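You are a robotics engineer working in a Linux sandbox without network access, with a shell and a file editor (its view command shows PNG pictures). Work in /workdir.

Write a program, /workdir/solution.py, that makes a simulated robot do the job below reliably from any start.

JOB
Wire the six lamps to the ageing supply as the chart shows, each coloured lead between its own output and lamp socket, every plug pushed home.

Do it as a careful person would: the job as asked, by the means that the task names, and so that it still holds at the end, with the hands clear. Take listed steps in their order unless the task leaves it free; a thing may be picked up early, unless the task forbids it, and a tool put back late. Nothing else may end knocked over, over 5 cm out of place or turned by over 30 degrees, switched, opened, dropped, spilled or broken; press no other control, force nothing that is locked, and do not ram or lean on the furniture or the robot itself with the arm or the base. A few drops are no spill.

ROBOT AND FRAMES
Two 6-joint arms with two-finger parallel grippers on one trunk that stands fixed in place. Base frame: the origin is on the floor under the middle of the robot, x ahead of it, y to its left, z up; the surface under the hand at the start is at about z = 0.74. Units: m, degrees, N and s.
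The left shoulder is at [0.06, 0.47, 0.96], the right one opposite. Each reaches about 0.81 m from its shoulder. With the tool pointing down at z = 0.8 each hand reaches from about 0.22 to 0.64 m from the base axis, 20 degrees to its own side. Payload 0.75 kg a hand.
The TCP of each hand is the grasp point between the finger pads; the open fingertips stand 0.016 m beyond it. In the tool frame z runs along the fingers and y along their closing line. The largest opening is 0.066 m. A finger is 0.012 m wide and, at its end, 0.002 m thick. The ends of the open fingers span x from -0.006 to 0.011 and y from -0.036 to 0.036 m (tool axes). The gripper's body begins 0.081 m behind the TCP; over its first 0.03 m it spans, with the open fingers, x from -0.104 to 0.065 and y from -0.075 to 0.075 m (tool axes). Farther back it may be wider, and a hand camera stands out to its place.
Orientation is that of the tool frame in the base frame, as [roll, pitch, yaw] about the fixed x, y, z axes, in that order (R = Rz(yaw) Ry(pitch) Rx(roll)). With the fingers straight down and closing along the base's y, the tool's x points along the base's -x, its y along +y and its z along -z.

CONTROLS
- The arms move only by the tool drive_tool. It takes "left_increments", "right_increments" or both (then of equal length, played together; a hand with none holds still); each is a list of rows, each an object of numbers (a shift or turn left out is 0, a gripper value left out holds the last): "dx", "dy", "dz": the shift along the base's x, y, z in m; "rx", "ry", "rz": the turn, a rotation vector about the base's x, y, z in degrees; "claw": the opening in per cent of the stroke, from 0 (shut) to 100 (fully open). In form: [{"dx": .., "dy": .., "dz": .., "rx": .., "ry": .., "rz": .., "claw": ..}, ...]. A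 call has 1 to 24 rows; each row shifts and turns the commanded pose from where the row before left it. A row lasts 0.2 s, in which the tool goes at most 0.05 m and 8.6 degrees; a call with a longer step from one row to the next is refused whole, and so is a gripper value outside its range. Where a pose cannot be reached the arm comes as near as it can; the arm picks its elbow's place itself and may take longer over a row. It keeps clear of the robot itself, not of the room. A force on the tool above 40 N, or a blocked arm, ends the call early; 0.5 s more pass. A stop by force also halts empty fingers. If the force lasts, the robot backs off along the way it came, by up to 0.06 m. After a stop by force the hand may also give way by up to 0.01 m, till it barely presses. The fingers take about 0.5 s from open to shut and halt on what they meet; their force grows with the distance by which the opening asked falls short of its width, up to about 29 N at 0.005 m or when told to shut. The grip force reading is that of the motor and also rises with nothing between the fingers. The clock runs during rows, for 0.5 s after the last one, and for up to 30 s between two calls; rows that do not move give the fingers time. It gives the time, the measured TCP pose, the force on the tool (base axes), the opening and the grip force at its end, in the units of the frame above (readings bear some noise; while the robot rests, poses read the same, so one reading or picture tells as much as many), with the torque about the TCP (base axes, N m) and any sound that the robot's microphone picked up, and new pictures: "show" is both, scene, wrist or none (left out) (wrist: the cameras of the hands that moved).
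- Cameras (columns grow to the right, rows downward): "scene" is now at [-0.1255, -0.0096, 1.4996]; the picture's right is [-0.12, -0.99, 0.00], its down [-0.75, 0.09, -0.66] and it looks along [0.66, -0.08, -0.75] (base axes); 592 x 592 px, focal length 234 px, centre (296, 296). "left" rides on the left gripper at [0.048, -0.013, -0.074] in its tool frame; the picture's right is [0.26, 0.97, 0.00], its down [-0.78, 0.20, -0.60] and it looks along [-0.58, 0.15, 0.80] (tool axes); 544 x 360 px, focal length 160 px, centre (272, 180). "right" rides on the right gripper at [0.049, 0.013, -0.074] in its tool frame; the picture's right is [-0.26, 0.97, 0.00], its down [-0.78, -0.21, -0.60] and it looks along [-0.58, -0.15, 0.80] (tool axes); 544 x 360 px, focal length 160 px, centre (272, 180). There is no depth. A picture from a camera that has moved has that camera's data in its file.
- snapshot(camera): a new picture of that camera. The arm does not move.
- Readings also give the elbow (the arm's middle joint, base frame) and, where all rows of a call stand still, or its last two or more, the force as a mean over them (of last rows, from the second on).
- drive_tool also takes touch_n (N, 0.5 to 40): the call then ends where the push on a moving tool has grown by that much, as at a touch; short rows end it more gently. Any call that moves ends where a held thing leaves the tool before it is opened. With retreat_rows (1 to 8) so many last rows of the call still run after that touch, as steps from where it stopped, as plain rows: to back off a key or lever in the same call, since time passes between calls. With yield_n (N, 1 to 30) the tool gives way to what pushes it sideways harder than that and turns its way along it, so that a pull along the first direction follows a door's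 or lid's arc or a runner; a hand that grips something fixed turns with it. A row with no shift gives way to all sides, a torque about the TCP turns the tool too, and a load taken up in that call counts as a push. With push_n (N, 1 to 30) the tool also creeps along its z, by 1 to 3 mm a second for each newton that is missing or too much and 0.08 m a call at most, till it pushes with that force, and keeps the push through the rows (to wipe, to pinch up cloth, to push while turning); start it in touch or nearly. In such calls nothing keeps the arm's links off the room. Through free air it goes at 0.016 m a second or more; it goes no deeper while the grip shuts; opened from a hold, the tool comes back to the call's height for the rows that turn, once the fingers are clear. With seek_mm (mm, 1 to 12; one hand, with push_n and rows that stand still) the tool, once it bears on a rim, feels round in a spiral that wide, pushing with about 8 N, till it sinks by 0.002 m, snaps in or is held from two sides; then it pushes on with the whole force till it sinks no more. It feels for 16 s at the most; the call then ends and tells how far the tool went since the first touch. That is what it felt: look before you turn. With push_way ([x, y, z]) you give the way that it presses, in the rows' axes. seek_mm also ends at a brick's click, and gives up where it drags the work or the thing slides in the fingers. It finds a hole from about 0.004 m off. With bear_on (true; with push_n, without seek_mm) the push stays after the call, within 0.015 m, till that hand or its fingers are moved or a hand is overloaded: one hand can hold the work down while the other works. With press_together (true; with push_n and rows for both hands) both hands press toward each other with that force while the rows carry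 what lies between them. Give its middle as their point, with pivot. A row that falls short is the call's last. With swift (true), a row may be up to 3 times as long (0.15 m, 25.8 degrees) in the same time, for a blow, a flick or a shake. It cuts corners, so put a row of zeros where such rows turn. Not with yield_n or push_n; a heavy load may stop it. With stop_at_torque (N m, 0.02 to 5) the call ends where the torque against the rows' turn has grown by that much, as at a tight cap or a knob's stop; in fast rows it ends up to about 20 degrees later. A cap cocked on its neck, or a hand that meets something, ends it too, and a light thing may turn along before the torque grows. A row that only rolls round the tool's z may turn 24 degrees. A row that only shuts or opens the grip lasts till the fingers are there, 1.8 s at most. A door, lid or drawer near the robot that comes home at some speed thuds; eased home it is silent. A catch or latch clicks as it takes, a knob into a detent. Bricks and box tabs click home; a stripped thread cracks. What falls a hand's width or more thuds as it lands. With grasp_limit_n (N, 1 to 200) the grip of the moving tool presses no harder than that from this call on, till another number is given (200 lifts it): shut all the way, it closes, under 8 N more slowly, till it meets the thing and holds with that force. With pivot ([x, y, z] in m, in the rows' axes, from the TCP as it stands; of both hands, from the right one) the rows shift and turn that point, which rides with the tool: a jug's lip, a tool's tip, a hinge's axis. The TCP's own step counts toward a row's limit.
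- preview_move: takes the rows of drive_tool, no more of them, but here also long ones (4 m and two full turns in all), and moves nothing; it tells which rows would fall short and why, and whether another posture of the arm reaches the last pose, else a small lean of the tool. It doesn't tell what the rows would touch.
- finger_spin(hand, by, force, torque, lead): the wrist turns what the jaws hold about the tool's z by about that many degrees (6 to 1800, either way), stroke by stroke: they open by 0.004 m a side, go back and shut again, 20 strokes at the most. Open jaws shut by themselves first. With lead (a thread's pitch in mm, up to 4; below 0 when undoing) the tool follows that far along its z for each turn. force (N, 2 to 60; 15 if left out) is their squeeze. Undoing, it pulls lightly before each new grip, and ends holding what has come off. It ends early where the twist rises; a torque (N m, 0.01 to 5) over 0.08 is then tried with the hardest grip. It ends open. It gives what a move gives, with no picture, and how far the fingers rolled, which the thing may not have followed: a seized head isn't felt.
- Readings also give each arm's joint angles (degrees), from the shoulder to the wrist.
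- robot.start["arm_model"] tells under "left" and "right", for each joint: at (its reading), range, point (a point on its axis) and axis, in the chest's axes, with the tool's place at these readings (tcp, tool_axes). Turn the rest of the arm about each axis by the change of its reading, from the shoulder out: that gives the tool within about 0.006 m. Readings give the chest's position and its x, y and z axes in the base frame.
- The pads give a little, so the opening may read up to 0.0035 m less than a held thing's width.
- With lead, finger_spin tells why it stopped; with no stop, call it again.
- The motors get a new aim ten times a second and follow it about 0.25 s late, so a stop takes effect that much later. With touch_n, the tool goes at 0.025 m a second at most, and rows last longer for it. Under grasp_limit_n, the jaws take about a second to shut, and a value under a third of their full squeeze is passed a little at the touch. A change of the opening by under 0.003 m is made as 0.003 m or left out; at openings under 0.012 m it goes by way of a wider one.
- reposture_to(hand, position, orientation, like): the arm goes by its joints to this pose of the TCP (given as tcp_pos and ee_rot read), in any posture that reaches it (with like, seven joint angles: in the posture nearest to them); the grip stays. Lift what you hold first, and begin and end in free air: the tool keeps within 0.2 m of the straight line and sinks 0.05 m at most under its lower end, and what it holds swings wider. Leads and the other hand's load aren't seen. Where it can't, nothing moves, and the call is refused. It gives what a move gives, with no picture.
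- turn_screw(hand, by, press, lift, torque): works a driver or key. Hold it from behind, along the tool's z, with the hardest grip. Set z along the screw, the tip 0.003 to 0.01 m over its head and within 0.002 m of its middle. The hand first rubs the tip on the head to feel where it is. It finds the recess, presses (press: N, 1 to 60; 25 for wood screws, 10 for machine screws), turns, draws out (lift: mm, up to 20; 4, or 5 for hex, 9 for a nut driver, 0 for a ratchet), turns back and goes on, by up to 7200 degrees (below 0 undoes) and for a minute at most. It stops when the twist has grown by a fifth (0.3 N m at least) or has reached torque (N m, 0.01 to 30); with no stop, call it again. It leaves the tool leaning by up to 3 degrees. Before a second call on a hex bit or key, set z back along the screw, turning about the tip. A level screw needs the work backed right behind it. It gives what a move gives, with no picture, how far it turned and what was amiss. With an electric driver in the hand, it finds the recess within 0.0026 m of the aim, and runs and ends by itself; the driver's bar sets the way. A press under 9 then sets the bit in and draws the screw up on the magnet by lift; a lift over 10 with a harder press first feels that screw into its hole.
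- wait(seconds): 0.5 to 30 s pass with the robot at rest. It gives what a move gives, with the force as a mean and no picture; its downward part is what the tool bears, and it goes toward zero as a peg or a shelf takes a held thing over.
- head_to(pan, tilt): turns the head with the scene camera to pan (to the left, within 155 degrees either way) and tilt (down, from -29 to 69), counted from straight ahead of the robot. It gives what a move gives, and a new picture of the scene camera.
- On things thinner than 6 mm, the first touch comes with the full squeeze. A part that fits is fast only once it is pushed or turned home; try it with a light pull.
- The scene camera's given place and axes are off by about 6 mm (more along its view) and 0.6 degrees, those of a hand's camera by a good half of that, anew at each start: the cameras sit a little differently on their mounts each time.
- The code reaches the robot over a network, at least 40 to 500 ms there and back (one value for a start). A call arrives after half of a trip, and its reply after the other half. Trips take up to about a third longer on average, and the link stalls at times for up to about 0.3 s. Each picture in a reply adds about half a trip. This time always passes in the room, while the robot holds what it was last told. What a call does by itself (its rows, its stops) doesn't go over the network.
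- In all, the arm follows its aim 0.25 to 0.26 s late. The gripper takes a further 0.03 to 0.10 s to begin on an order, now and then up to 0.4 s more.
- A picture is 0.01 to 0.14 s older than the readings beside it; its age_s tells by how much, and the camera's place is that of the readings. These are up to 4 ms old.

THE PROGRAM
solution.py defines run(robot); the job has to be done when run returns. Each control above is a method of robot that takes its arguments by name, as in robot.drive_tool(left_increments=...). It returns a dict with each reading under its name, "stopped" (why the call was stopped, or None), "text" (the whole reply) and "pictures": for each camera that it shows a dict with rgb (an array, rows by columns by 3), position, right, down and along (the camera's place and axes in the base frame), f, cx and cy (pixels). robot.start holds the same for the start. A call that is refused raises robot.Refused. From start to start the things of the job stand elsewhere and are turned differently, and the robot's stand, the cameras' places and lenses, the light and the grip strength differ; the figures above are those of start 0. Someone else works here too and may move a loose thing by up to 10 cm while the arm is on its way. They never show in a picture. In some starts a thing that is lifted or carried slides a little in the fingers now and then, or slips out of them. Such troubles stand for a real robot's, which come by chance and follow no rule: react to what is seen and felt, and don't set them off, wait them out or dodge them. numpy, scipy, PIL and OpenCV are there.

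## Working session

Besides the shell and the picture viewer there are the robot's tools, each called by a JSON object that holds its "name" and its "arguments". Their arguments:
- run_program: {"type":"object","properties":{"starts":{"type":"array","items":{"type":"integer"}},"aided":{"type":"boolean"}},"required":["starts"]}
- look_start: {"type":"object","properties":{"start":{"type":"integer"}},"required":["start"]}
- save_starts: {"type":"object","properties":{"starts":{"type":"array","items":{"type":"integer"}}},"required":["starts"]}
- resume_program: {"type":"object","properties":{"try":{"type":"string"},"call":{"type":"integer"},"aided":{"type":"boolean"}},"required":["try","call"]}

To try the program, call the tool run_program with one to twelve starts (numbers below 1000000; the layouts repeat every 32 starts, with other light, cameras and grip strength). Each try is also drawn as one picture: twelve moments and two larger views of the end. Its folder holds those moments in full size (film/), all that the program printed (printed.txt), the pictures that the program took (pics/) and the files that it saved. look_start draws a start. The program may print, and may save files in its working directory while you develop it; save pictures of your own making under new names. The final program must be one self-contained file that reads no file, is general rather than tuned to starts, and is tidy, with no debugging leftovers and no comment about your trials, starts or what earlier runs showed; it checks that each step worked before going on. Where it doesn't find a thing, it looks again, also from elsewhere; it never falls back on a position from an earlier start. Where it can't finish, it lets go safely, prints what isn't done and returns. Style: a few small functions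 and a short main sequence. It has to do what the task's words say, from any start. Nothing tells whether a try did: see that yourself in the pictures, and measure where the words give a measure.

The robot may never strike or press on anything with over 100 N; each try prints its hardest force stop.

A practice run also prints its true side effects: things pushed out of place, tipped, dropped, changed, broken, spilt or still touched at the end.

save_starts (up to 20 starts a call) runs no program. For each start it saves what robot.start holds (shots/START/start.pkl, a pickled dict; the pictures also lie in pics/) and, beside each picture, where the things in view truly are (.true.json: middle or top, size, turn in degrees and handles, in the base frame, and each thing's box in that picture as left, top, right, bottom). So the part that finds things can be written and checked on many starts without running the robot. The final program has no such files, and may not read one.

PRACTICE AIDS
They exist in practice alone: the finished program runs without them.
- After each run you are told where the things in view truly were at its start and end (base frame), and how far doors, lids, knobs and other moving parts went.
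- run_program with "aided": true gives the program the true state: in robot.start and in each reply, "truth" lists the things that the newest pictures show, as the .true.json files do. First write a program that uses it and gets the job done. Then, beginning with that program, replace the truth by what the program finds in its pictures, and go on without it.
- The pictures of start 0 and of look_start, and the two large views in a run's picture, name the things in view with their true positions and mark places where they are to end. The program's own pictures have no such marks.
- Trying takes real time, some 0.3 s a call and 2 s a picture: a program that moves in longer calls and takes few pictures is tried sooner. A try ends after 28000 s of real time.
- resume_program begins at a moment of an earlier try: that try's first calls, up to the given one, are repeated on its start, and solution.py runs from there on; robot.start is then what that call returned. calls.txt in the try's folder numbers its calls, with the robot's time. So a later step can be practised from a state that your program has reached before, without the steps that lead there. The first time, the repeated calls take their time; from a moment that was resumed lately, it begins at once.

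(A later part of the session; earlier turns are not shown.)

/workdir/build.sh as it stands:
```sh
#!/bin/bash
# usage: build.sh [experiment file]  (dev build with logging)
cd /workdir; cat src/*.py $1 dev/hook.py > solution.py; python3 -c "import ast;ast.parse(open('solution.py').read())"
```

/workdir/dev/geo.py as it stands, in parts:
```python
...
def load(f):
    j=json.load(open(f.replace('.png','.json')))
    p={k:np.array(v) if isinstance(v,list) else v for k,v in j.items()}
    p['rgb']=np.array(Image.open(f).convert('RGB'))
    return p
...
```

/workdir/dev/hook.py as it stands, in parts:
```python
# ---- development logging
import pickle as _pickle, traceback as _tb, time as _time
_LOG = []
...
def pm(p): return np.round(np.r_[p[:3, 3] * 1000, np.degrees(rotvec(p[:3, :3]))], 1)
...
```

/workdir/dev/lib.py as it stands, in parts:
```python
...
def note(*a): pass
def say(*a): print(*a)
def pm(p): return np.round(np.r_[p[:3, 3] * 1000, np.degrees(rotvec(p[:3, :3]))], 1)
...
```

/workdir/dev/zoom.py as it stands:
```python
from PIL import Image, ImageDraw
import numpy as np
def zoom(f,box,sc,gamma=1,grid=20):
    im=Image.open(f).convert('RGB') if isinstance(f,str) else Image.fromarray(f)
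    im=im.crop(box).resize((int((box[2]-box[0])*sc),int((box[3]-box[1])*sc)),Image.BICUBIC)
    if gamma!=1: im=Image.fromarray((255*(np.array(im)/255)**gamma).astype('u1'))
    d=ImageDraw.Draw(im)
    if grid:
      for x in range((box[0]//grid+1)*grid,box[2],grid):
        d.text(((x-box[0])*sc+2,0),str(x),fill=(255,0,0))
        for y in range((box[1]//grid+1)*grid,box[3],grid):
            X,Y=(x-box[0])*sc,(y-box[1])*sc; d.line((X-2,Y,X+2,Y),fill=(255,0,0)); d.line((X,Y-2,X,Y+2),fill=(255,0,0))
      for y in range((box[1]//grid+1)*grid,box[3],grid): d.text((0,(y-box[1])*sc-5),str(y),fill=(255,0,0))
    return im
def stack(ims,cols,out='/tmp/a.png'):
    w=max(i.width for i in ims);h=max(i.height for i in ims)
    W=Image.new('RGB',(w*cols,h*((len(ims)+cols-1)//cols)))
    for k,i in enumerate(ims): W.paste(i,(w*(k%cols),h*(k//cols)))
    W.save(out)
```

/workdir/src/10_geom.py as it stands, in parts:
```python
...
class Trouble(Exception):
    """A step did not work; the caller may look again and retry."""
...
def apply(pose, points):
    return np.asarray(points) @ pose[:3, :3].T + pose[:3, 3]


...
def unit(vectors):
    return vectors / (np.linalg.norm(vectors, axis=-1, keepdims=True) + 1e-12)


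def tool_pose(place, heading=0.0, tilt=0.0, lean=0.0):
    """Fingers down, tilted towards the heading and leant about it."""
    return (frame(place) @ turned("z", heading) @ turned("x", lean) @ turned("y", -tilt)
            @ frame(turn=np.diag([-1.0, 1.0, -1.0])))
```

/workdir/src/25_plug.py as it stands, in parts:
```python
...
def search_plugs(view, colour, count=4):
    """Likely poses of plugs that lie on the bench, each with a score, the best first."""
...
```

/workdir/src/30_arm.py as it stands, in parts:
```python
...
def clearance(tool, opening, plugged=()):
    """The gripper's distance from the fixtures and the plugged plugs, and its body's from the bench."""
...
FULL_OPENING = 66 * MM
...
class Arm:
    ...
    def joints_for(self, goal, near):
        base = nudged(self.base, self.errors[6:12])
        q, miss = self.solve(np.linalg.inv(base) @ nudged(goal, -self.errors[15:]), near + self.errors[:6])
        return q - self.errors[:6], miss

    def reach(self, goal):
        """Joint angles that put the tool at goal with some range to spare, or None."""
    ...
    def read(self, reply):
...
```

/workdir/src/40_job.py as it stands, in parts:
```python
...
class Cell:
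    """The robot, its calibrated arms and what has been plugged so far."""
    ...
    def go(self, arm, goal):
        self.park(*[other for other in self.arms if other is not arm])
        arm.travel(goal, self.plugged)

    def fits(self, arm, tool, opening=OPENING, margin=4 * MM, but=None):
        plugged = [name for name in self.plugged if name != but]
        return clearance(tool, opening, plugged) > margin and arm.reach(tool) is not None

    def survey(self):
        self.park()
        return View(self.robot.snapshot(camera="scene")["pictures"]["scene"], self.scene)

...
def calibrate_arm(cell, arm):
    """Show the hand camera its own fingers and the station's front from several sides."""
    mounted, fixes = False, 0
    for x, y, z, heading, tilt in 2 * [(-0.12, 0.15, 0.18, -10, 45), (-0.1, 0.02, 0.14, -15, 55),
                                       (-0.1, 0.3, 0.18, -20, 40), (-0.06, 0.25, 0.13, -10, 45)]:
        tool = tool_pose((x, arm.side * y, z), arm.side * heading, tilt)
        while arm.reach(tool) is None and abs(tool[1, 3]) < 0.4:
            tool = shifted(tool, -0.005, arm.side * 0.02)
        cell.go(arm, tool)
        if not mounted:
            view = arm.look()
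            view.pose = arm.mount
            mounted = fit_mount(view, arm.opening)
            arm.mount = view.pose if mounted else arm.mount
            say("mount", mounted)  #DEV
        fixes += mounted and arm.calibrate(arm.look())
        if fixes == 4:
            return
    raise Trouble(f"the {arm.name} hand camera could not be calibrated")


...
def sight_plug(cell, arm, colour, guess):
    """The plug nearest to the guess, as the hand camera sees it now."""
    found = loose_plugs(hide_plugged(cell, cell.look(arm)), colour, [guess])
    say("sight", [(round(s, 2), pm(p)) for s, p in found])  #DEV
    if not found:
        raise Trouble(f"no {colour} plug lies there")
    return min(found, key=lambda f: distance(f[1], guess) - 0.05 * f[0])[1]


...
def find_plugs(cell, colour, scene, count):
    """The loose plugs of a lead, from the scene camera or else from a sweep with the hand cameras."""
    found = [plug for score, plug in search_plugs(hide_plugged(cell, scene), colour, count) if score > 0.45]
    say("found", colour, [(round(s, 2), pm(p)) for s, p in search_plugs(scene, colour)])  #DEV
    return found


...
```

```text
[-18.6   0.   13.3   0.  155.    0. ]
found yellow [(np.float64(1.05), array([-151.5,  377.3,    6.5,    0. ,    0. ,   60. ])), (np.float64(0.96), array([-105.5,  357.3,    6.5,    0. ,    0. ,   60. ])), (np.float64(0.4), array([-270.5,  170.7,    6.5,   -0. ,   -0. , -120. ])), (np.float64(0.37), array([-262.6,  155.4,    6.5,    0. ,    0. ,  165. ]))]
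found white [(np.float64(1.22), array([-121.7, -444.9,    6.5,   -0. ,   -0. ,  -97.5])), (np.float64(1.17), array([ -77.4, -458.6,    6.5,   -0. ,   -0. , -105. ])), (np.float64(0.8), array([ -53.5, -212.7,    6.5,    0. ,    0. ,   60. ])), (np.float64(0.74), array([ -54.3, -353.1,    6.5,    0. ,    0. ,   82.5]))]
found red [(np.float64(1.0), array([-250.3,   -1.1,    6.5,    0. ,    0. ,   82.5])), (np.float64(0.99), array([-208.6,  -27.4,    6.5,    0. ,    0. ,   75. ])), (np.float64(0.46), array([-303.2, -245.2,    6.5,   -0. ,   -0. , -135. ])), (np.float64(0.38), array([-273.3,    2.5,    6.5,    0. ,    0. ,  150. ]))]
found orange [(np.float64(0.94), array([-94.3, -34.9,   6.5,   0. ,   0. , -82.5])), (np.float64(0.92), array([-144.3,  -38.9,    6.5,    0. ,    0. ,  -82.5])), (np.float64(0.37), array([-116.3,  -39.9,    6.5,   -0. ,   -0. , -142.5])), (np.float64(0.36), array([-167.3,  -42.5,    6.5,   -0. ,   -0. , -150. ]))]
found blue [(np.float64(0.82), array([-113.4,  494.6,    6.5,    0. ,    0. ,  105. ])), (np.float64(0.79), array([-163.4,  480.6,    6.5,    0. ,    0. ,  105. ])), (np.float64(0.37), array([-150.3,  494.9,    6.5,    0. ,    0. ,   82.5])), (np.float64(0.36), array([-98.6, 508.6,   6.5,   0. ,   0. ,  75. ]))]
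found green [(np.float64(0.87), array([-247.7, -406.9,    6.5,   -0. ,   -0. ,  -97.5])), (np.float64(0.83), array([-199.7, -420.9,    6.5,   -0. ,   -0. ,  -97.5])), (np.float64(0.34), array([-222. , -417. ,    6.5,   -0. ,   -0. , -157.5])), (np.float64(0.34), array([-215.9, -387.7,    6.5,    0. ,    0. ,  127.5]))]
0  |y l l |w r(0,25,10) r |r r* r* |o r(30,25,10) r(0,25,10) |b l l |g r r 3s
found yellow [(np.float64(1.01), array([-128. ,  303. ,    6.5,    0. ,    0. ,   90. ])), (np.float64(1.0), array([-78. , 301. ,   6.5,   0. ,   0. ,  90. ])), (np.float64(0.39), array([-54. , 301. ,   6.5,   0. ,   0. ,  22.5])), (np.float64(0.38), array([-104.7,  302.5,    6.5,    0. ,    0. ,   30. ]))]
found white [(np.float64(1.23), array([ -92. , -365. ,    6.5,    0. ,    0. ,  -90. ])), (np.float64(1.2), array([-142. , -363. ,    6.5,    0. ,    0. ,  -90. ])), (np.float64(0.69), array([ -88. , -183. ,    6.5,    0. ,    0. ,   90. ])), (np.float64(0.6), array([-136.3, -185.1,    6.5,    0. ,    0. ,   82.5]))]
found red [(np.float64(1.03), array([-213.7,  148.9,    6.5,    0. ,    0. ,   97.5])), (np.float64(0.98), array([-163.7,  154.9,    6.5,    0. ,    0. ,   97.5])), (np.float64(0.45), array([-182.3,  -64.9,    6.5,    0. ,    0. ,  -82.5])), (np.float64(0.44), array([-209.4,   94.6,    6.5,    0. ,    0. ,  105. ]))]
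found orange [(np.float64(0.97), array([ -69. , -118. ,    6.5,   -0. ,   -0. , -112.5])), (np.float64(0.97), array([-116.5,  -95.3,    6.5,   -0. ,   -0. , -120. ])), (np.float64(0.58), array([-67. , 116. ,   6.5,   0. ,   0. ,  67.5])), (np.float64(0.57), array([ -91. ,   56. ,    6.5,   -0. ,   -0. , -112.5]))]
found blue [(np.float64(0.89), array([-257.7,  346.9,    6.5,    0. ,    0. ,   97.5])), (np.float64(0.88), array([-207.7,  352.9,    6.5,    0. ,    0. ,   97.5])), (np.float64(0.36), array([-187.7,  115.1,    6.5,   -0. ,   -0. ,  -97.5])), (np.float64(0.34), array([-184.7,  356.5,    6.5,    0. ,    0. ,   30. ]))]
found green [(np.float64(0.9), array([ -56. , -289. ,    6.5,    0. ,    0. ,  -90. ])), (np.float64(0.88), array([-104. , -287. ,    6.5,    0. ,    0. ,  -90. ])), (np.float64(0.39), array([ -32.7, -292.5,    6.5,    0. ,    0. ,  -30. ])), (np.float64(0.36), array([ -32. , -267. ,    6.5,    0. ,    0. ,   22.5]))]
1  |y l(0,25,-10) l |w r r |r l l |o r(30,25,10) r(15,25,10) |b l l |g r(0,25,10) r 2s
found yellow [(np.float64(1.12), array([-220.3,  300.9,    6.5,    0. ,    0. ,   82.5])), (np.float64(1.06), array([-168.6,  290.6,    6.5,    0. ,    0. ,   75. ])), (np.float64(0.46), array([-243.4,  177.4,    6.5,   -0. ,   -0. , -105. ])), (np.float64(0.45), array([-249. ,  144. ,    6.5,    0. ,    0. ,   67.5]))]
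found white [(np.float64(1.21), array([-134. , -405. ,    6.5,    0. ,    0. ,  -90. ])), (np.float64(1.17), array([ -84. , -407. ,    6.5,    0. ,    0. ,  -90. ])), (np.float64(0.72), array([-132.3, -225.1,    6.5,    0. ,    0. ,   82.5])), (np.float64(0.71), array([ -82. , -169. ,    6.5,    0. ,    0. ,   90. ]))]
found red [(np.float64(1.08), array([-189.4,  142.6,    6.5,    0. ,    0. ,  105. ])), (np.float64(1.06), array([-239.4,  128.6,    6.5,    0. ,    0. ,  105. ])), (np.float64(0.46), array([-165.5,  -99.3,    6.5,    0. ,    0. ,  -60. ])), (np.float64(0.46), array([-215.7,   60.9,    6.5,    0. ,    0. ,   97.5]))]
found orange [(np.float64(0.97), array([ -97.4,   15.4,    6.5,   -0. ,   -0. , -105. ])), (np.float64(0.91), array([ -49.4,    1.4,    6.5,   -0. ,   -0. , -105. ])), (np.float64(0.46), array([-227. ,   60. ,    6.5,   -0. ,   -0. , -112.5])), (np.float64(0.38), array([-120.9,   20.3,    6.5,   -0. ,   -0. , -172.5]))]
found blue [(np.float64(1.01), array([-248.3,  392.9,    6.5,    0. ,    0. ,   82.5])), (np.float64(1.0), array([-198.3,  398.9,    6.5,    0. ,    0. ,   82.5])), (np.float64(0.39), array([-269.7,  254.9,    6.5,    0. ,    0. ,   97.5])), (np.float64(0.35), array([-264. ,  183. ,    6.5,    0. ,    0. ,  -90. ]))]
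found green [(np.float64(0.93), array([-148.5, -491.3,    6.5,   -0. ,   -0. , -120. ])), (np.float64(0.88), array([-106.5, -517.3,    6.5,   -0. ,   -0. , -120. ])), (np.float64(0.49), array([-161.2, -388.8,    6.5,    0. ,    0. ,  135. ])), (np.float64(0.42), array([-118.1, -436.3,    6.5,    0. ,    0. ,  -52.5]))]
2  |y l l |w r r |r l l |o r*(165,33,-10) l*(0,25,10) |b l l |g r(0,33,10) r 2s
found yellow [(np.float64(1.09), array([-107.4,  332.6,    6.5,    0. ,    0. ,  105. ])), (np.float64(1.08), array([-59.4, 346.6,   6.5,   0. ,   0. , 105. ])), (np.float64(0.46), array([-92.3, 265.1,   6.5,   0. ,   0. , -82.5])), (np.float64(0.44), array([-129. ,  322. ,    6.5,   -0. ,   -0. , -180. ]))]
found white [(np.float64(1.22), array([-226.3, -412.9,    6.5,    0. ,    0. ,  -82.5])), (np.float64(1.16), array([-176.3, -406.9,    6.5,    0. ,    0. ,  -82.5])), (np.float64(0.66), array([-260.3, -173.1,    6.5,    0. ,    0. ,   82.5])), (np.float64(0.65), array([-247. , -268. ,    6.5,    0. ,    0. ,  -67.5]))]
found red [(np.float64(1.12), array([-171.9,  176.3,    6.5,    0. ,    0. ,  127.5])), (np.float64(1.1), array([-211.9,  146.3,    6.5,    0. ,    0. ,  127.5])), (np.float64(0.5), array([-164. ,   91. ,    6.5,    0. ,    0. ,   90. ])), (np.float64(0.49), array([-132.8,  126.8,    6.5,    0. ,    0. ,  -45. ]))]
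found orange [(np.float64(1.06), array([ -31. , -126. ,    6.5,    0. ,    0. ,  -67.5])), (np.float64(1.05), array([ -77. , -146. ,    6.5,    0. ,    0. ,  -67.5])), (np.float64(0.43), array([-74.5, -32.7,   6.5,   0. ,   0. , 120. ])), (np.float64(0.42), array([ -14.8, -123.2,    6.5,    0. ,    0. ,  -45. ]))]
found blue [(np.float64(1.0), array([-216.6,  308.6,    6.5,    0. ,    0. ,   75. ])), (np.float64(0.98), array([-168.6,  296.6,    6.5,    0. ,    0. ,   75. ])), (np.float64(0.4), array([-179.4,  247.4,    6.5,    0. ,    0. ,   15. ])), (np.float64(0.4), array([-177.1,  202.3,    6.5,    0. ,    0. ,   -7.5]))]
found green [(np.float64(0.99), array([-161.4, -348.6,    6.5,   -0. ,   -0. , -105. ])), (np.float64(0.91), array([-209.4, -334.6,    6.5,   -0. ,   -0. , -105. ])), (np.float64(0.39), array([-182.6, -341.4,    6.5,   -0. ,   -0. , -165. ])), (np.float64(0.38), array([-231. , -324. ,    6.5,   -0. ,   -0. , -180. ]))]
3  |y l(-15,25,-10) l |w r r |r l(0,25,10) l(15,25,0) |o r(15,25,10) r |b l l |g r r 2s
found yellow [(np.float64(0.98), array([-101. ,  332. ,    6.5,    0. ,    0. ,  112.5])), (np.float64(0.91), array([-55.4, 354.6,   6.5,   0. ,   0. , 105. ])), (np.float64(0.46), array([-73.2, 353.2,   6.5,   0. ,   0. , 135. ])), (np.float64(0.45), array([-117.2,  329.2,    6.5,    0. ,    0. ,  135. ]))]
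found white [(np.float64(1.21), array([-153.7, -286.9,    6.5,   -0. ,   -0. ,  -97.5])), (np.float64(1.18), array([-109.4, -298.6,    6.5,   -0. ,   -0. , -105. ])), (np.float64(0.77), array([-313.4,  504.6,    6.5,    0. ,    0. ,  105. ])), (np.float64(0.66), array([-52.3, -69.1,   6.5,   0. ,   0. ,  82.5]))]
found red [(np.float64(1.02), array([-245.7,   88.9,    6.5,    0. ,    0. ,   97.5])), (np.float64(0.96), array([-195.7,   94.9,    6.5,    0. ,    0. ,   97.5])), (np.float64(0.47), array([-186.3, -106.9,    6.5,    0. ,    0. ,  -82.5])), (np.float64(0.44), array([-249.7, -128.9,    6.5,   -0. ,   -0. ,  -97.5]))]
found orange [(np.float64(1.01), array([-165. , -114. ,    6.5,    0. ,    0. ,  -67.5])), (np.float64(0.96), array([-119. ,  -96. ,    6.5,    0. ,    0. ,  -67.5])), (np.float64(0.57), array([-140.6,  129.4,    6.5,    0. ,    0. ,  165. ])), (np.float64(0.5), array([-193. ,  -44. ,    6.5,    0. ,    0. ,  112.5]))]
found blue [(np.float64(0.93), array([-237.7,  344.9,    6.5,    0. ,    0. ,   97.5])), (np.float64(0.83), array([-189.7,  354.9,    6.5,    0. ,    0. ,   97.5])), (np.float64(0.4), array([-260.6,  341.4,    6.5,    0. ,    0. ,  165. ])), (np.float64(0.37), array([-187.5,  108.7,    6.5,    0. ,    0. ,  -60. ]))]
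found green [(np.float64(0.79), array([-121. , -468. ,    6.5,   -0. ,   -0. , -112.5])), (np.float64(0.78), array([ -75. , -488. ,    6.5,   -0. ,   -0. , -112.5])), (np.float64(0.35), array([ -54.1, -496.3,    6.5,    0. ,    0. ,  -52.5])), (np.float64(0.33), array([ -44. , -467. ,    6.5,    0. ,    0. ,   22.5]))]
4  |y l(-30,25,-10) l(0,25,-10) |w r r |r l l |o l r(30,25,10) |b l l |g r*(180,25,0) r 2s
found yellow [(np.float64(1.12), array([-109. ,  432. ,    6.5,    0. ,    0. ,   67.5])), (np.float64(1.07), array([-61. , 418. ,   6.5,   0. ,   0. ,  67.5])), (np.float64(0.51), array([-137. ,  362. ,    6.5,   -0. ,   -0. , -112.5])), (np.float64(0.5), array([-189.4,  205.4,    6.5,   -0. ,   -0. , -105. ]))]
found white [(np.float64(1.29), array([ -83.5, -361.3,    6.5,    0. ,    0. ,  -60. ])), (np.float64(1.28), array([ -39.5, -333.3,    6.5,    0. ,    0. ,  -60. ])), (np.float64(0.72), array([-222.5, -166.7,    6.5,    0. ,    0. ,  120. ])), (np.float64(0.69), array([-208.3, -204.1,    6.5,    0. ,    0. ,  142.5]))]
found red [(np.float64(1.11), array([-162. ,    3. ,    6.5,    0. ,    0. ,   90. ])), (np.float64(1.04), array([-113.7,    0.9,    6.5,    0. ,    0. ,   97.5])), (np.float64(0.59), array([-98.6,  10.6,   6.5,   0. ,   0. ,  75. ])), (np.float64(0.58), array([-160.3, -230.9,    6.5,    0. ,    0. ,  -82.5]))]
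found orange [(np.float64(1.12), array([ -96. , -125. ,    6.5,    0. ,    0. ,  -90. ])), (np.float64(1.04), array([ -46. , -123. ,    6.5,    0. ,    0. ,  -90. ])), (np.float64(0.54), array([-98. , -53. ,   6.5,   0. ,   0. ,  90. ])), (np.float64(0.43), array([ -72. , -125. ,    6.5,    0. ,    0. ,  -22.5]))]
found blue [(np.float64(0.96), array([-154.3,  356.9,    6.5,    0. ,    0. ,   82.5])), (np.float64(0.87), array([-115.7,  356.9,    6.5,    0. ,    0. ,   97.5])), (np.float64(0.39), array([-117.4,  117.4,    6.5,   -0. ,   -0. , -105. ])), (np.float64(0.37), array([-163.7,  207.1,    6.5,   -0. ,   -0. ,  -97.5]))]
found green [(np.float64(1.05), array([-144. , -471. ,    6.5,    0. ,    0. ,  -90. ])), (np.float64(1.04), array([ -94. , -475. ,    6.5,    0. ,    0. ,  -90. ])), (np.float64(0.44), array([-138.3, -407.1,    6.5,    0. ,    0. ,   82.5])), (np.float64(0.37), array([ -92. , -399. ,    6.5,    0. ,    0. ,   90. ]))]
5  |y l l |w r(0,25,10) r |r r* l(-30,25,-10) |o r(30,25,20) r(30,25,10) |b l l |g r* r 3s
found yellow [(np.float64(0.96), array([-109.9,  374.3,    6.5,    0. ,    0. ,  127.5])), (np.float64(0.92), array([-67.9, 402.3,   6.5,   0. ,   0. , 127.5])), (np.float64(0.44), array([-85.3, 398.5,   6.5,   0. ,   0. , 150. ])), (np.float64(0.42), array([-91. , 388. ,   6.5,   0. ,   0. ,  67.5]))]
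found white [(np.float64(1.22), array([-125. , -396. ,    6.5,   -0. ,   -0. , -112.5])), (np.float64(1.18), array([ -79. , -416. ,    6.5,   -0. ,   -0. , -112.5])), (np.float64(0.72), array([ -47.5, -174.7,    6.5,    0. ,    0. ,   60. ])), (np.float64(0.65), array([ -67. , -232. ,    6.5,    0. ,    0. ,   67.5]))]
found red [(np.float64(1.07), array([-253.7,   22.9,    6.5,    0. ,    0. ,   97.5])), (np.float64(1.05), array([-203.7,   28.9,    6.5,    0. ,    0. ,   97.5])), (np.float64(0.48), array([-226.6, -212.6,    6.5,    0. ,    0. ,  -75. ])), (np.float64(0.45), array([-182. , -207. ,    6.5,    0. ,    0. ,  -90. ]))]
found orange [(np.float64(0.94), array([-108.3, -138.9,    6.5,    0. ,    0. ,  -82.5])), (np.float64(0.78), array([ -58.3, -132.9,    6.5,    0. ,    0. ,  -82.5])), (np.float64(0.45), array([-128.3,  102.9,    6.5,    0. ,    0. ,   82.5])), (np.float64(0.38), array([-110.3,  -75.1,    6.5,    0. ,    0. ,   82.5]))]
found blue [(np.float64(0.9), array([-140.5,  433.3,    6.5,    0. ,    0. ,  120. ])), (np.float64(0.88), array([-100.5,  461.3,    6.5,    0. ,    0. ,  120. ])), (np.float64(0.49), array([-142.5,  336.7,    6.5,   -0. ,   -0. , -120. ])), (np.float64(0.46), array([-158.3,  431.9,    6.5,    0. ,    0. ,  142.5]))]
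found green [(np.float64(1.06), array([-123.5, -517.3,    6.5,    0. ,    0. ,  -60. ])), (np.float64(0.99), array([ -81.5, -489.3,    6.5,    0. ,    0. ,  -60. ])), (np.float64(0.4), array([-189. , -288. ,    6.5,    0. ,    0. ,  112.5])), (np.float64(0.39), array([-239.4, -297.4,    6.5,    0. ,    0. ,  105. ]))]
6  |y l*(180,25,0) l(0,25,-10) |w r(15,25,10) r |r l l |o r(15,25,10) r(0,25,10) |b l(0,25,-10) l |g r r 3s
found yellow [(np.float64(1.06), array([-61. , 414. ,   6.5,   0. ,   0. ,  67.5])), (np.float64(1.06), array([-13.5, 393.3,   6.5,   0. ,   0. ,  60. ])), (np.float64(0.49), array([-162.5,  208.7,    6.5,   -0. ,   -0. , -120. ])), (np.float64(0.46), array([ -90.5,  242.7,    6.5,   -0. ,   -0. , -120. ]))]
found white [(np.float64(1.27), array([-211. , -400. ,    6.5,    0. ,    0. ,  -67.5])), (np.float64(1.27), array([-165. , -382. ,    6.5,    0. ,    0. ,  -67.5])), (np.float64(0.68), array([-237.4, -165.4,    6.5,    0. ,    0. ,  105. ])), (np.float64(0.67), array([-275. , -238. ,    6.5,    0. ,    0. ,  112.5]))]
found red [(np.float64(1.08), array([-218.5,  113.3,    6.5,    0. ,    0. ,  120. ])), (np.float64(1.08), array([-176.5,  141.3,    6.5,    0. ,    0. ,  120. ])), (np.float64(0.52), array([-179.5,   46.7,    6.5,    0. ,    0. ,  -60. ])), (np.float64(0.51), array([-141.5,   80.7,    6.5,    0. ,    0. ,  -60. ]))]
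found orange [(np.float64(1.08), array([-139.4,   17.4,    6.5,   -0. ,   -0. , -105. ])), (np.float64(1.0), array([ -93.4,    1.4,    6.5,   -0. ,   -0. , -105. ])), (np.float64(0.67), array([-73.5, 241.3,   6.5,   0. ,   0. ,  60. ])), (np.float64(0.64), array([-106.5,  184.7,    6.5,   -0. ,   -0. , -120. ]))]
< truncated lines 55-172 >
...22.6, -124.6,    6.5,    0. ,    0. ,  -75. ]))]
found orange [(np.float64(1.07), array([-92.3, -88.9,   6.5,   0. ,   0. , -82.5])), (np.float64(1.05), array([-140.3,  -98.9,    6.5,    0. ,    0. ,  -82.5])), (np.float64(0.45), array([-75.5, -93.3,   6.5,   0. ,   0. , -60. ])), (np.float64(0.43), array([-117.4,  -95.4,    6.5,    0. ,    0. ,  -15. ]))]
found blue [(np.float64(1.05), array([-174.6,  302.6,    6.5,    0. ,    0. ,   75. ])), (np.float64(1.01), array([-234. ,  307. ,    6.5,    0. ,    0. ,   90. ])), (np.float64(0.52), array([-239.7,  241.1,    6.5,   -0. ,   -0. ,  -97.5])), (np.float64(0.43), array([-203.4,  197.4,    6.5,   -0. ,   -0. , -105. ]))]
found green [(np.float64(1.0), array([-191.4, -404.6,    6.5,   -0. ,   -0. , -105. ])), (np.float64(0.93), array([-239.4, -392.6,    6.5,   -0. ,   -0. , -105. ])), (np.float64(0.39), array([-130.6, -181.4,    6.5,    0. ,    0. ,   75. ])), (np.float64(0.37), array([-212.6, -397.4,    6.5,   -0. ,   -0. , -165. ]))]
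24  |y l l |w r(0,25,20) r |r l l |o r(0,25,10) r |b l l |g r r 3s
found yellow [(np.float64(1.05), array([-101.4,  292.6,    6.5,    0. ,    0. ,  105. ])), (np.float64(1.0), array([-149.4,  276.6,    6.5,    0. ,    0. ,  105. ])), (np.float64(0.46), array([-41.7,  55.1,   6.5,  -0. ,  -0. , -97.5])), (np.float64(0.45), array([-117.9,  292.3,    6.5,    0. ,    0. ,  127.5]))]
found white [(np.float64(1.28), array([-100. , -389. ,    6.5,    0. ,    0. ,  -90. ])), (np.float64(1.24), array([ -48.3, -386.9,    6.5,    0. ,    0. ,  -82.5])), (np.float64(0.64), array([-107.7, -315.1,    6.5,    0. ,    0. ,   97.5])), (np.float64(0.63), array([-100.6, -141.4,    6.5,    0. ,    0. ,   75. ]))]
found red [(np.float64(1.03), array([-188.3,  138.9,    6.5,    0. ,    0. ,   82.5])), (np.float64(0.87), array([-236.3,  144.9,    6.5,    0. ,    0. ,   82.5])), (np.float64(0.5), array([-262. ,  -91. ,    6.5,    0. ,    0. ,  -90. ])), (np.float64(0.5), array([-217.4,  -96.6,    6.5,   -0. ,   -0. , -105. ]))]
found orange [(np.float64(1.07), array([-153.5,  -49.3,    6.5,    0. ,    0. ,  -60. ])), (np.float64(1.04), array([-109.5,  -25.3,    6.5,    0. ,    0. ,  -60. ])), (np.float64(0.68), array([-251.4,  154.6,    6.5,    0. ,    0. ,  105. ])), (np.float64(0.54), array([-234.6,   93.4,    6.5,    0. ,    0. ,  -75. ]))]
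found blue [(np.float64(1.05), array([-256.6,  454.6,    6.5,    0. ,    0. ,   75. ])), (np.float64(1.0), array([-206.6,  446.6,    6.5,    0. ,    0. ,   75. ])), (np.float64(0.42), array([-288.6,  207.4,    6.5,    0. ,    0. ,  -75. ])), (np.float64(0.39), array([-257. ,  210. ,    6.5,   -0. ,   -0. , -112.5]))]
found green [(np.float64(1.12), array([-139.5, -481.3,    6.5,    0. ,    0. ,  -60. ])), (np.float64(1.1), array([-183.5, -505.3,    6.5,    0. ,    0. ,  -60. ])), (np.float64(0.41), array([-169. , -424. ,    6.5,    0. ,    0. ,  112.5])), (np.float64(0.39), array([-302.5, -310.7,    6.5,    0. ,    0. ,  120. ]))]
25  |y l l |w r(0,25,10) r |r l l |o l* r(15,25,10) |b l l |g r* r 3s
found yellow [(np.float64(0.98), array([-22. , 427. ,   6.5,   0. ,   0. ,  90. ])), (np.float64(0.92), array([-74. , 429. ,   6.5,   0. ,   0. ,  90. ])), (np.float64(0.41), array([-50.7, 430.5,   6.5,   0. ,   0. ,  30. ])), (np.float64(0.37), array([-52.8, 398.8,   6.5,   0. ,   0. , -45. ]))]
found white [(np.float64(1.25), array([ -85.7, -392.9,    6.5,   -0. ,   -0. ,  -97.5])), (np.float64(1.23), array([-133.7, -378.9,    6.5,   -0. ,   -0. ,  -97.5])), (np.float64(0.65), array([ -42.6, -199.4,    6.5,    0. ,    0. ,   75. ])), (np.float64(0.65), array([ -96.3, -165.1,    6.5,    0. ,    0. ,   82.5]))]
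found red [(np.float64(0.98), array([-256. ,  149. ,    6.5,    0. ,    0. ,   90. ])), (np.float64(0.97), array([-206. ,  147. ,    6.5,    0. ,    0. ,   90. ])), (np.float64(0.41), array([-215.7,  -90.9,    6.5,   -0. ,   -0. ,  -97.5])), (np.float64(0.38), array([-265.4,   55.4,    6.5,   -0. ,   -0. , -105. ]))]
found orange [(np.float64(0.92), array([ -82.6, -142.6,    6.5,    0. ,    0. ,  -75. ])), (np.float64(0.86), array([ -34.6, -130.6,    6.5,    0. ,    0. ,  -75. ])), (np.float64(0.39), array([ -18.1, -130.3,    6.5,    0. ,    0. ,  -52.5])), (np.float64(0.38), array([ -59.4, -141.4,    6.5,    0. ,    0. ,  -15. ]))]
found blue [(np.float64(0.89), array([-107. ,  436. ,    6.5,    0. ,    0. ,   67.5])), (np.float64(0.86), array([-155. ,  452. ,    6.5,    0. ,    0. ,   67.5]))]
found green [(np.float64(0.87), array([-183.9, -438.3,    6.5,   -0. ,   -0. , -127.5])), (np.float64(0.82), array([-144.5, -471.3,    6.5,   -0. ,   -0. , -120. ])), (np.float64(0.42), array([-202.6, -424.6,    6.5,    0. ,    0. ,  165. ])), (np.float64(0.41), array([-167.4, -327.4,    6.5,    0. ,    0. ,  105. ]))]
26  |y l(-30,25,-20) l(0,25,-10) |w r(0,25,10) r |r l l |o r(15,25,10) r |b l l |g r r 3s
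found yellow [(np.float64(1.1), array([-145. ,  456. ,    6.5,    0. ,    0. ,   67.5])), (np.float64(1.08), array([-97. , 440. ,   6.5,   0. ,   0. ,  67.5])), (np.float64(0.52), array([-124.5,  382.7,    6.5,   -0. ,   -0. , -120. ])), (np.float64(0.44), array([-189. ,  348. ,    6.5,   -0. ,   -0. , -112.5]))]
found white [(np.float64(1.23), array([ -33. , -456. ,    6.5,    0. ,    0. ,  -67.5])), (np.float64(1.19), array([ -10.3, -424.9,    6.5,    0. ,    0. ,  -82.5])), (np.float64(0.76), array([ -84.5, -210.7,    6.5,    0. ,    0. ,  120. ])), (np.float64(0.74), array([-127.9, -255.7,    6.5,    0. ,    0. ,  127.5]))]
found red [(np.float64(1.05), array([-233. ,   94. ,    6.5,    0. ,    0. ,  112.5])), (np.float64(0.99), array([-196.5,  117.3,    6.5,    0. ,    0. ,  120. ])), (np.float64(0.53), array([-156.1,   55.7,    6.5,    0. ,    0. ,  -52.5])), (np.float64(0.5), array([-147. , -102. ,    6.5,    0. ,    0. ,  -67.5]))]
found orange [(np.float64(1.07), array([-150. ,  -71. ,    6.5,    0. ,    0. ,  -90. ])), (np.float64(1.02), array([-84. , -33. ,   6.5,   0. ,   0. , -90. ])), (np.float64(0.44), array([-155.7,    4.9,    6.5,    0. ,    0. ,   97.5])), (np.float64(0.43), array([-126. ,  -71. ,    6.5,    0. ,    0. ,  -22.5]))]
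found blue [(np.float64(0.95), array([-254.5,  329.3,    6.5,    0. ,    0. ,  120. ])), (np.float64(0.62), array([-193. ,  330. ,    6.5,    0. ,    0. ,  112.5])), (np.float64(0.41), array([-227. ,  272. ,    6.5,    0. ,    0. ,  -67.5])), (np.float64(0.4), array([-199. ,  210. ,    6.5,    0. ,    0. ,  112.5]))]
found green [(np.float64(1.0), array([-109.7, -496.9,    6.5,   -0. ,   -0. ,  -97.5])), (np.float64(0.94), array([-159.7, -490.9,    6.5,   -0. ,   -0. ,  -97.5])), (np.float64(0.43), array([ -87.7, -501.9,    6.5,    0. ,    0. ,  -37.5])), (np.float64(0.38), array([ -80. , -259. ,    6.5,    0. ,    0. ,   90. ]))]
27  |y l l |w TUG(-12,144) r(0,33,10) |r l(0,25,10) l(0,25,10) |o l r(30,25,10) |b l l |g r r 4s
found yellow [(np.float64(1.14), array([-139.7,  416.9,    6.5,    0. ,    0. ,   97.5])), (np.float64(1.12), array([-91.7, 428.9,   6.5,   0. ,   0. ,  97.5])), (np.float64(0.45), array([-162.6,  411.4,    6.5,    0. ,    0. ,  165. ])), (np.float64(0.44), array([-104.3,  195.1,    6.5,    0. ,    0. ,  -82.5]))]
found white [(np.float64(1.26), array([ -98.3, -334.9,    6.5,    0. ,    0. ,  -82.5])), (np.float64(1.25), array([ -50.3, -324.9,    6.5,    0. ,    0. ,  -82.5])), (np.float64(0.67), array([-118.3, -258.9,    6.5,    0. ,    0. ,  -82.5])), (np.float64(0.64), array([-148.3, -162.9,    6.5,    0. ,    0. ,  -82.5]))]
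found red [(np.float64(1.2), array([-216.3,  126.9,    6.5,    0. ,    0. ,   82.5])), (np.float64(1.14), array([-264.3,  132.9,    6.5,    0. ,    0. ,   82.5])), (np.float64(0.58), array([-273.7,   59.1,    6.5,   -0. ,   -0. ,  -97.5])), (np.float64(0.53), array([-241.4, -108.6,    6.5,   -0. ,   -0. , -105. ]))]
found orange [(np.float64(1.14), array([ -12.6, -234.6,    6.5,    0. ,    0. ,  -75. ])), (np.float64(1.04), array([ -58.6, -248.6,    6.5,    0. ,    0. ,  -75. ])), (np.float64(0.44), array([-114. ,   -9. ,    6.5,    0. ,    0. ,   90. ])), (np.float64(0.44), array([ -73.7, -254.9,    6.5,   -0. ,   -0. ,  -97.5]))]
found blue [(np.float64(1.02), array([-115.4,  338.6,    6.5,    0. ,    0. ,  105. ])), (np.float64(0.98), array([-165. ,  320. ,    6.5,    0. ,    0. ,  112.5])), (np.float64(0.42), array([-51.7, 178.9,   6.5,   0. ,   0. ,  97.5])), (np.float64(0.39), array([-78.1,  97.7,   6.5,   0. ,   0. , -52.5]))]
found green [(np.float64(1.08), array([-216.6, -380.6,    6.5,    0. ,    0. ,  -75. ])), (np.float64(0.98), array([-168.6, -368.6,    6.5,    0. ,    0. ,  -75. ])), (np.float64(0.38), array([-209.7, -145.1,    6.5,    0. ,    0. ,   97.5])), (np.float64(0.37), array([-231.7, -305.1,    6.5,    0. ,    0. ,   97.5]))]
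28  |y l l |w r(0,25,10) r |r l l |o r(15,33,20) r(0,25,10) |b l l |g r r 2s
found yellow [(np.float64(1.08), array([-82.6, 272.6,   6.5,   0. ,   0. ,  75. ])), (np.float64(1.04), array([-127. ,  290. ,    6.5,    0. ,    0. ,   67.5])), (np.float64(0.45), array([-205.7,   57.1,    6.5,   -0. ,   -0. ,  -97.5])), (np.float64(0.43), array([-182.1,   41.7,    6.5,    0. ,    0. ,  -52.5]))]
found white [(np.float64(1.27), array([-137. , -296. ,    6.5,    0. ,    0. ,  -67.5])), (np.float64(1.23), array([-175. , -316. ,    6.5,    0. ,    0. ,  -67.5])), (np.float64(0.71), array([-219. , -216. ,    6.5,    0. ,    0. ,  112.5])), (np.float64(0.7), array([-249.9,  -93.7,    6.5,    0. ,    0. ,  127.5]))]
found red [(np.float64(1.1), array([-221. ,   34. ,    6.5,    0. ,    0. ,  112.5])), (np.float64(1.09), array([-264.5,    7.3,    6.5,    0. ,    0. ,  120. ])), (np.float64(0.47), array([-169.5, -205.3,    6.5,    0. ,    0. ,  -60. ])), (np.float64(0.45), array([-189.5, -153.3,    6.5,    0. ,    0. ,  -60. ]))]
found orange [(np.float64(1.08), array([-126.6, -102.6,    6.5,    0. ,    0. ,  -75. ])), (np.float64(1.05), array([-78.6, -90.6,   6.5,   0. ,   0. , -75. ])), (np.float64(0.65), array([-135.4,  142.6,    6.5,    0. ,    0. ,  105. ])), (np.float64(0.54), array([-175. ,   68. ,    6.5,    0. ,    0. ,  112.5]))]
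found blue [(np.float64(1.02), array([-157. ,  402. ,    6.5,    0. ,    0. ,   67.5])), (np.float64(1.01), array([-205. ,  416. ,    6.5,    0. ,    0. ,   67.5])), (np.float64(0.39), array([-177.9,  410.3,    6.5,    0. ,    0. ,  127.5])), (np.float64(0.34), array([-175.7,  341.1,    6.5,   -0. ,   -0. ,  -97.5]))]
found green [(np.float64(1.0), array([-226.3, -378.9,    6.5,    0. ,    0. ,  -82.5])), (np.float64(0.36), array([-224.3, -198.9,    6.5,    0. ,    0. ,  -82.5])), (np.float64(0.34), array([-233.7, -217.1,    6.5,    0. ,    0. ,   97.5]))]
29  |y l l |w r r |r l(0,25,10) l(0,25,-10) |o l r(0,25,10) |b l l |g r 2s
found yellow [(np.float64(1.01), array([-69.4, 362.6,   6.5,   0. ,   0. , 105. ])), (np.float64(1.0), array([-23.4, 378.6,   6.5,   0. ,   0. , 105. ])), (np.float64(0.53), array([ -2.1, 388.3,   6.5,   0. ,   0. ,  52.5])), (np.float64(0.45), array([  5.3, 351.5,   6.5,   0. ,   0. , -30. ]))]
found white [(np.float64(1.21), array([-117.4, -300.6,    6.5,   -0. ,   -0. , -105. ])), (np.float64(1.18), array([ -69.4, -316.6,    6.5,   -0. ,   -0. , -105. ])), (np.float64(0.75), array([-106. , -229. ,    6.5,    0. ,    0. ,   90. ])), (np.float64(0.71), array([ -41.5, -252.7,    6.5,    0. ,    0. ,   60. ]))]
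found red [(np.float64(1.05), array([-217.7,  224.9,    6.5,    0. ,    0. ,   97.5])), (np.float64(1.02), array([-167.7,  230.9,    6.5,    0. ,    0. ,   97.5])), (np.float64(0.49), array([-179. ,  -12. ,    6.5,    0. ,    0. ,  -67.5])), (np.float64(0.45), array([-140. ,   -5. ,    6.5,    0. ,    0. ,  -90. ]))]
found orange [(np.float64(0.97), array([-102. , -221. ,    6.5,    0. ,    0. ,  -90. ])), (np.float64(0.94), array([ -52. , -217. ,    6.5,    0. ,    0. ,  -90. ])), (np.float64(0.43), array([ -27.4, -215.4,    6.5,    0. ,    0. ,  -15. ])), (np.float64(0.41), array([-126.6, -217.4,    6.5,   -0. ,   -0. , -165. ]))]
found blue [(np.float64(0.9), array([-160. ,  477. ,    6.5,    0. ,    0. ,   90. ])), (np.float64(0.88), array([-110. ,  477. ,    6.5,    0. ,    0. ,   90. ])), (np.float64(0.37), array([-87.7, 481.9,   6.5,   0. ,   0. ,  37.5])), (np.float64(0.37), array([-164.3,  245.1,    6.5,    0. ,    0. ,  -82.5]))]
found green [(np.float64(1.0), array([-143. , -518. ,    6.5,    0. ,    0. ,  -67.5])), (np.float64(0.92), array([ -97. , -498. ,    6.5,    0. ,    0. ,  -67.5])), (np.float64(0.38), array([-181. , -282. ,    6.5,    0. ,    0. ,  112.5])), (np.float64(0.34), array([-165.4, -457.4,    6.5,    0. ,    0. ,  105. ]))]
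30  |y NONE l(-15,25,-10) |w r(15,25,10) r |r l l |o r(15,25,10) r |b l l |g r r 2s
found yellow [(np.float64(1.07), array([-112.5,  423.3,    6.5,    0. ,    0. ,  120. ])), (np.float64(1.03), array([-68.5, 449.3,   6.5,   0. ,   0. , 120. ])), (np.float64(0.5), array([-101.7,  436.9,    6.5,    0. ,    0. ,   97.5])), (np.float64(0.46), array([-56. , 463. ,   6.5,   0. ,   0. ,  90. ]))]
found white [(np.float64(1.3), array([-152.1, -324.3,    6.5,    0. ,    0. ,  -52.5])), (np.float64(1.27), array([-110.1, -296.3,    6.5,    0. ,    0. ,  -52.5])), (np.float64(0.75), array([-245.9, -105.7,    6.5,    0. ,    0. ,  127.5])), (np.float64(0.65), array([-165.2, -230.8,    6.5,    0. ,    0. ,  135. ]))]
found red [(np.float64(1.05), array([-181.4,  152.6,    6.5,    0. ,    0. ,  105. ])), (np.float64(1.04), array([-227.7,  138.9,    6.5,    0. ,    0. ,   97.5])), (np.float64(0.69), array([-212.6,   67.4,    6.5,    0. ,    0. ,  -75. ])), (np.float64(0.63), array([-235.4,   30.6,    6.5,    0. ,    0. ,  105. ]))]
found orange [(np.float64(1.03), array([-120.1,  -56.3,    6.5,    0. ,    0. ,  -52.5])), (np.float64(0.99), array([-160.1,  -86.3,    6.5,    0. ,    0. ,  -52.5])), (np.float64(0.39), array([-206.5,   77.3,    6.5,    0. ,    0. ,  120. ])), (np.float64(0.38), array([-141. ,  -66. ,    6.5,   -0. ,   -0. , -112.5]))]
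found blue [(np.float64(0.95), array([-141.7,  516.9,    6.5,    0. ,    0. ,   97.5])), (np.float64(0.9), array([-91.7, 522.9,   6.5,   0. ,   0. ,  97.5])), (np.float64(0.43), array([-126.6,  526.6,    6.5,    0. ,    0. ,   75. ])), (np.float64(0.41), array([-70.8, 529.2,   6.5,   0. ,   0. ,  45. ]))]
found green [(np.float64(1.04), array([-133. , -486. ,    6.5,    0. ,    0. ,  -67.5])), (np.float64(0.96), array([ -87. , -468. ,    6.5,    0. ,    0. ,  -67.5])), (np.float64(0.35), array([-153.4, -425.4,    6.5,    0. ,    0. ,  105. ])), (np.float64(0.35), array([ -67.1, -457.7,    6.5,    0. ,    0. ,   -7.5]))]
31  |y l(-30,25,-10) l |w r r |r l l |o r r |b l l |g r r 2s
```

```bash
cd /workdir && sed -i 's/^def say(\*a): print(\*a)/def say(*a): pass/' dev/lib.py && python3 - <<'E'
s=open('src/40_job.py').read()
s=s.replace('[(round(s, 2), pm(p)) for s, p in search_plugs(scene, colour)]','*[f"{s:.2f}{pm(p)[[0, 1, 5]].astype(int)}" for s, p in search_plugs(scene, colour)]')
s=s.replace('[(round(s, 2), pm(p)) for s, p in found]','*[f"{s:.2f}{pm(p)}" for s, p in found]')
open('src/40_job.py','w').write(s)
s=open('dev/hook.py').read()
s=s.replace("import pickle as _pickle","np.set_printoptions(precision=1, suppress=True, linewidth=200)\nimport pickle as _pickle")
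open('dev/hook.py','w').write(s)
E
./build.sh
```

```text
(no output)
```

{"name": "run_program", "arguments": {"starts": [1], "aided": true}}

```text
start 1: the program ran to its end; ended at 14 s after 8 calls; force stops 0; side effects: none; picture: runs/012_start1/film.png
truly, at the start (base frame, m): red lead middle [0.327, 0.009, 0.743]; red plug middle [0.278, 0.138, 0.746], turned -99.0 degrees; red plug middle [0.327, 0.147, 0.746], turned -53.0 degrees; yellow lead middle [0.388, 0.156, 0.743]; yellow plug middle [0.363, 0.293, 0.746], turned -123.0 degrees; yellow plug middle [0.413, 0.293, 0.746], turned -101.0 degrees; green lead middle [0.369, -0.155, 0.746]; green plug middle [0.385, -0.278, 0.746], turned -121.0 degrees; green plug middle [0.435, -0.281, 0.746], turned 174.0 degrees; blue lead middle [0.277, 0.208, 0.743]; blue plug middle [0.235, 0.34, 0.746], turned -40.0 degrees; blue plug middle [0.284, 0.346, 0.746], turned -125.0 degrees; white lead middle [0.379, -0.218, 0.743]; white plug middle [0.347, -0.353, 0.746], turned -108.0 degrees; white plug middle [0.397, -0.355, 0.746], turned -76.0 degrees; orange lead middle [0.442, 0.028, 0.744]
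truly, at the end (base frame, m): red lead middle [0.327, 0.009, 0.743]; red plug middle [0.278, 0.138, 0.746], turned -99.0 degrees; red plug middle [0.327, 0.147, 0.746], turned -53.0 degrees; yellow lead middle [0.388, 0.156, 0.743]; yellow plug middle [0.363, 0.293, 0.746], turned -123.0 degrees; green lead middle [0.369, -0.155, 0.746]; green plug middle [0.385, -0.278, 0.746], turned -121.0 degrees; green plug middle [0.435, -0.281, 0.746], turned 174.0 degrees; blue lead middle [0.277, 0.208, 0.743]; blue plug middle [0.235, 0.34, 0.746], turned -40.0 degrees; blue plug middle [0.284, 0.346, 0.746], turned -125.0 degrees; white lead middle [0.379, -0.218, 0.743]; white plug middle [0.347, -0.353, 0.746], turned -108.0 degrees; white plug middle [0.397, -0.355, 0.746], turned -76.0 degrees; orange lead middle [0.442, 0.028, 0.744]; orange plug middle [0.379, -0.088, 0.746], turned 74.0 degrees
Traceback (most recent call last):
  File "solution.py", line 1175, in run
    _run(spy)
    ~~~~^^^^^
  File "solution.py", line 1129, in run
    calibrate_arm(cell, arm)
    ~~~~~~~~~~~~~^^^^^^^^^^^
  File "solution.py", line 745, in calibrate_arm
    cell.go(arm, tool)
    ~~~~~~~^^^^^^^^^^^
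  File "solution.py", line 704, in go
    arm.travel(goal, self.plugged)
    ~~~~~~~~~~^^^^^^^^^^^^^^^^^^^^
  File "solution.py", line 620, in travel
    raise Trouble(f"the {self.name} arm does not reach there")
<run_path>.Trouble: the left arm does not reach there
```

```bash
cd /workdir/dev && cat > t13.py <<'E'
from lib import *
ST=pickle.load(open('stations.pkl','rb'))
class R: pass
for n in (1,4,13):
    r=R(); r.start=pickle.load(open(f'/workdir/shots/{n}/start.pkl','rb'))
    c=Cell(r)
    for a in c.arms:
        a.base=np.linalg.inv(ST[n][0])
        for x, y, z, heading, tilt in [(-0.12, 0.15, 0.18, -10, 45), (-0.1, 0.02, 0.14, -15, 55), (-0.1, 0.3, 0.18, -20, 40), (-0.06, 0.25, 0.13, -10, 45)]:
            tool = tool_pose((x, a.side * y, z), a.side * heading, tilt)
            q,m=a.joints_for(tool,np.array([.8,0.1,1.5,0,1.4,.5]))
            print(n,a.name,np.degrees(q).round(),round(m,4),a.reach(tool) is not None, round(clearance(tool,.066),3))
E
python3 t13.py
```

```text
1 left [ 59.   9. 119. -63.  37.  97.] 0.0 True 0.115
1 left [ 67.  32.  96. -79.  41. 111.] 0.0 True 0.081
1 left [ 30.  -8. 138. -32.  13.  40.] 0.0 False 0.092
1 left [ 40.  11. 130. -94.  21. 116.] 0.0 False 0.049
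1 right [ 59.   9. 119. -63.  37.  97.] 0.0 True 0.115
1 right [ 67.  32.  97. -79.  41. 111.] 0.0 True 0.081
1 right [ 30.  -8. 138. -32.  13.  40.] 0.0 False 0.092
1 right [ 40.  11. 130. -94.  21. 116.] 0.0 False 0.049
4 left [ 38.  -4. 136. -73.  21.  93.] 0.0 True 0.115
4 left [  52.   19.  122. -104.   31.  131.] 0.0 False 0.081
4 left [ -2.  -9. 139.  49.  18. -64.] 0.0 True 0.092
4 left [ 13.   6. 137.  17.  -8. -15.] 0.0 False 0.049
4 right [ 64.  32.  83. -50.  47.  82.] 0.0 True 0.115
4 right [ 69.  60.  42. -55.  53.  78.] 0.0 True 0.081
4 right [ 46.  12. 113. -41.  24.  58.] 0.0 True 0.092
4 right [ 50.  28. 100. -64.  30.  90.] 0.0 True 0.049
13 left [ 61.  26.  92. -53.  44.  86.] 0.0 True 0.115
13 left [ 66.  52.  59. -61.  48.  87.] 0.0 True 0.081
13 left [ 42.   7. 119. -43.  21.  58.] 0.0 True 0.092
13 left [ 47.  24. 107. -69.  28.  95.] 0.0 True 0.049
13 right [ 41.   2. 129. -69.  22.  90.] 0.0 True 0.115
13 right [ 54.  23. 113. -98.  31. 123.] 0.0 False 0.081
13 right [  6.  -5. 134.  40.  15. -51.] 0.0 False 0.092
13 right [  19.   10.  131. -136.    8.  141.] 0.0 False 0.049
```

```bash
cd /workdir && python3 - <<'E'
s=open('src/40_job.py').read()
a=s.index('    for x, y, z, heading, tilt in 2 *'); b=s.index('        if not mounted:')
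s=s[:a]+'''    for x, y, z, heading, tilt in 2 * [(-0.12, 0.15, 0.18, -10, 45), (-0.09, 0.03, 0.13, -20, 40),
                                       (-0.09, 0.32, 0.15, -20, 30), (-0.07, 0.2, 0.11, 15, 30)]:
        cell.go(arm, cell.near(arm, (x, arm.side * y, z), arm.side * heading, tilt))
'''+s[b:]
s=s.replace('''    def survey(self):''','''    def near(self, arm, place, heading=0.0, tilt=25.0):
        """A tool pose to look from, drawn towards the arm's shoulder till it is within reach."""
        shoulder = apply(arm.base, arm.pivots[1])
        for draw, less, lean in itertools.product(np.arange(0, 0.5, 0.03), (0, 10, 20), (0, -15)):
            way = unit((shoulder - place) * [0.3, 1, 0])
            tool = tool_pose(place + draw * way, heading, tilt - less, arm.side * lean)
            if self.fits(arm, tool, FULL_OPENING, 0.012):
                return tool
        raise Trouble(f"the {arm.name} arm cannot look there")

    def survey(self):''')
open('src/40_job.py','w').write(s)
E
./build.sh
```

```text
(no output)
```

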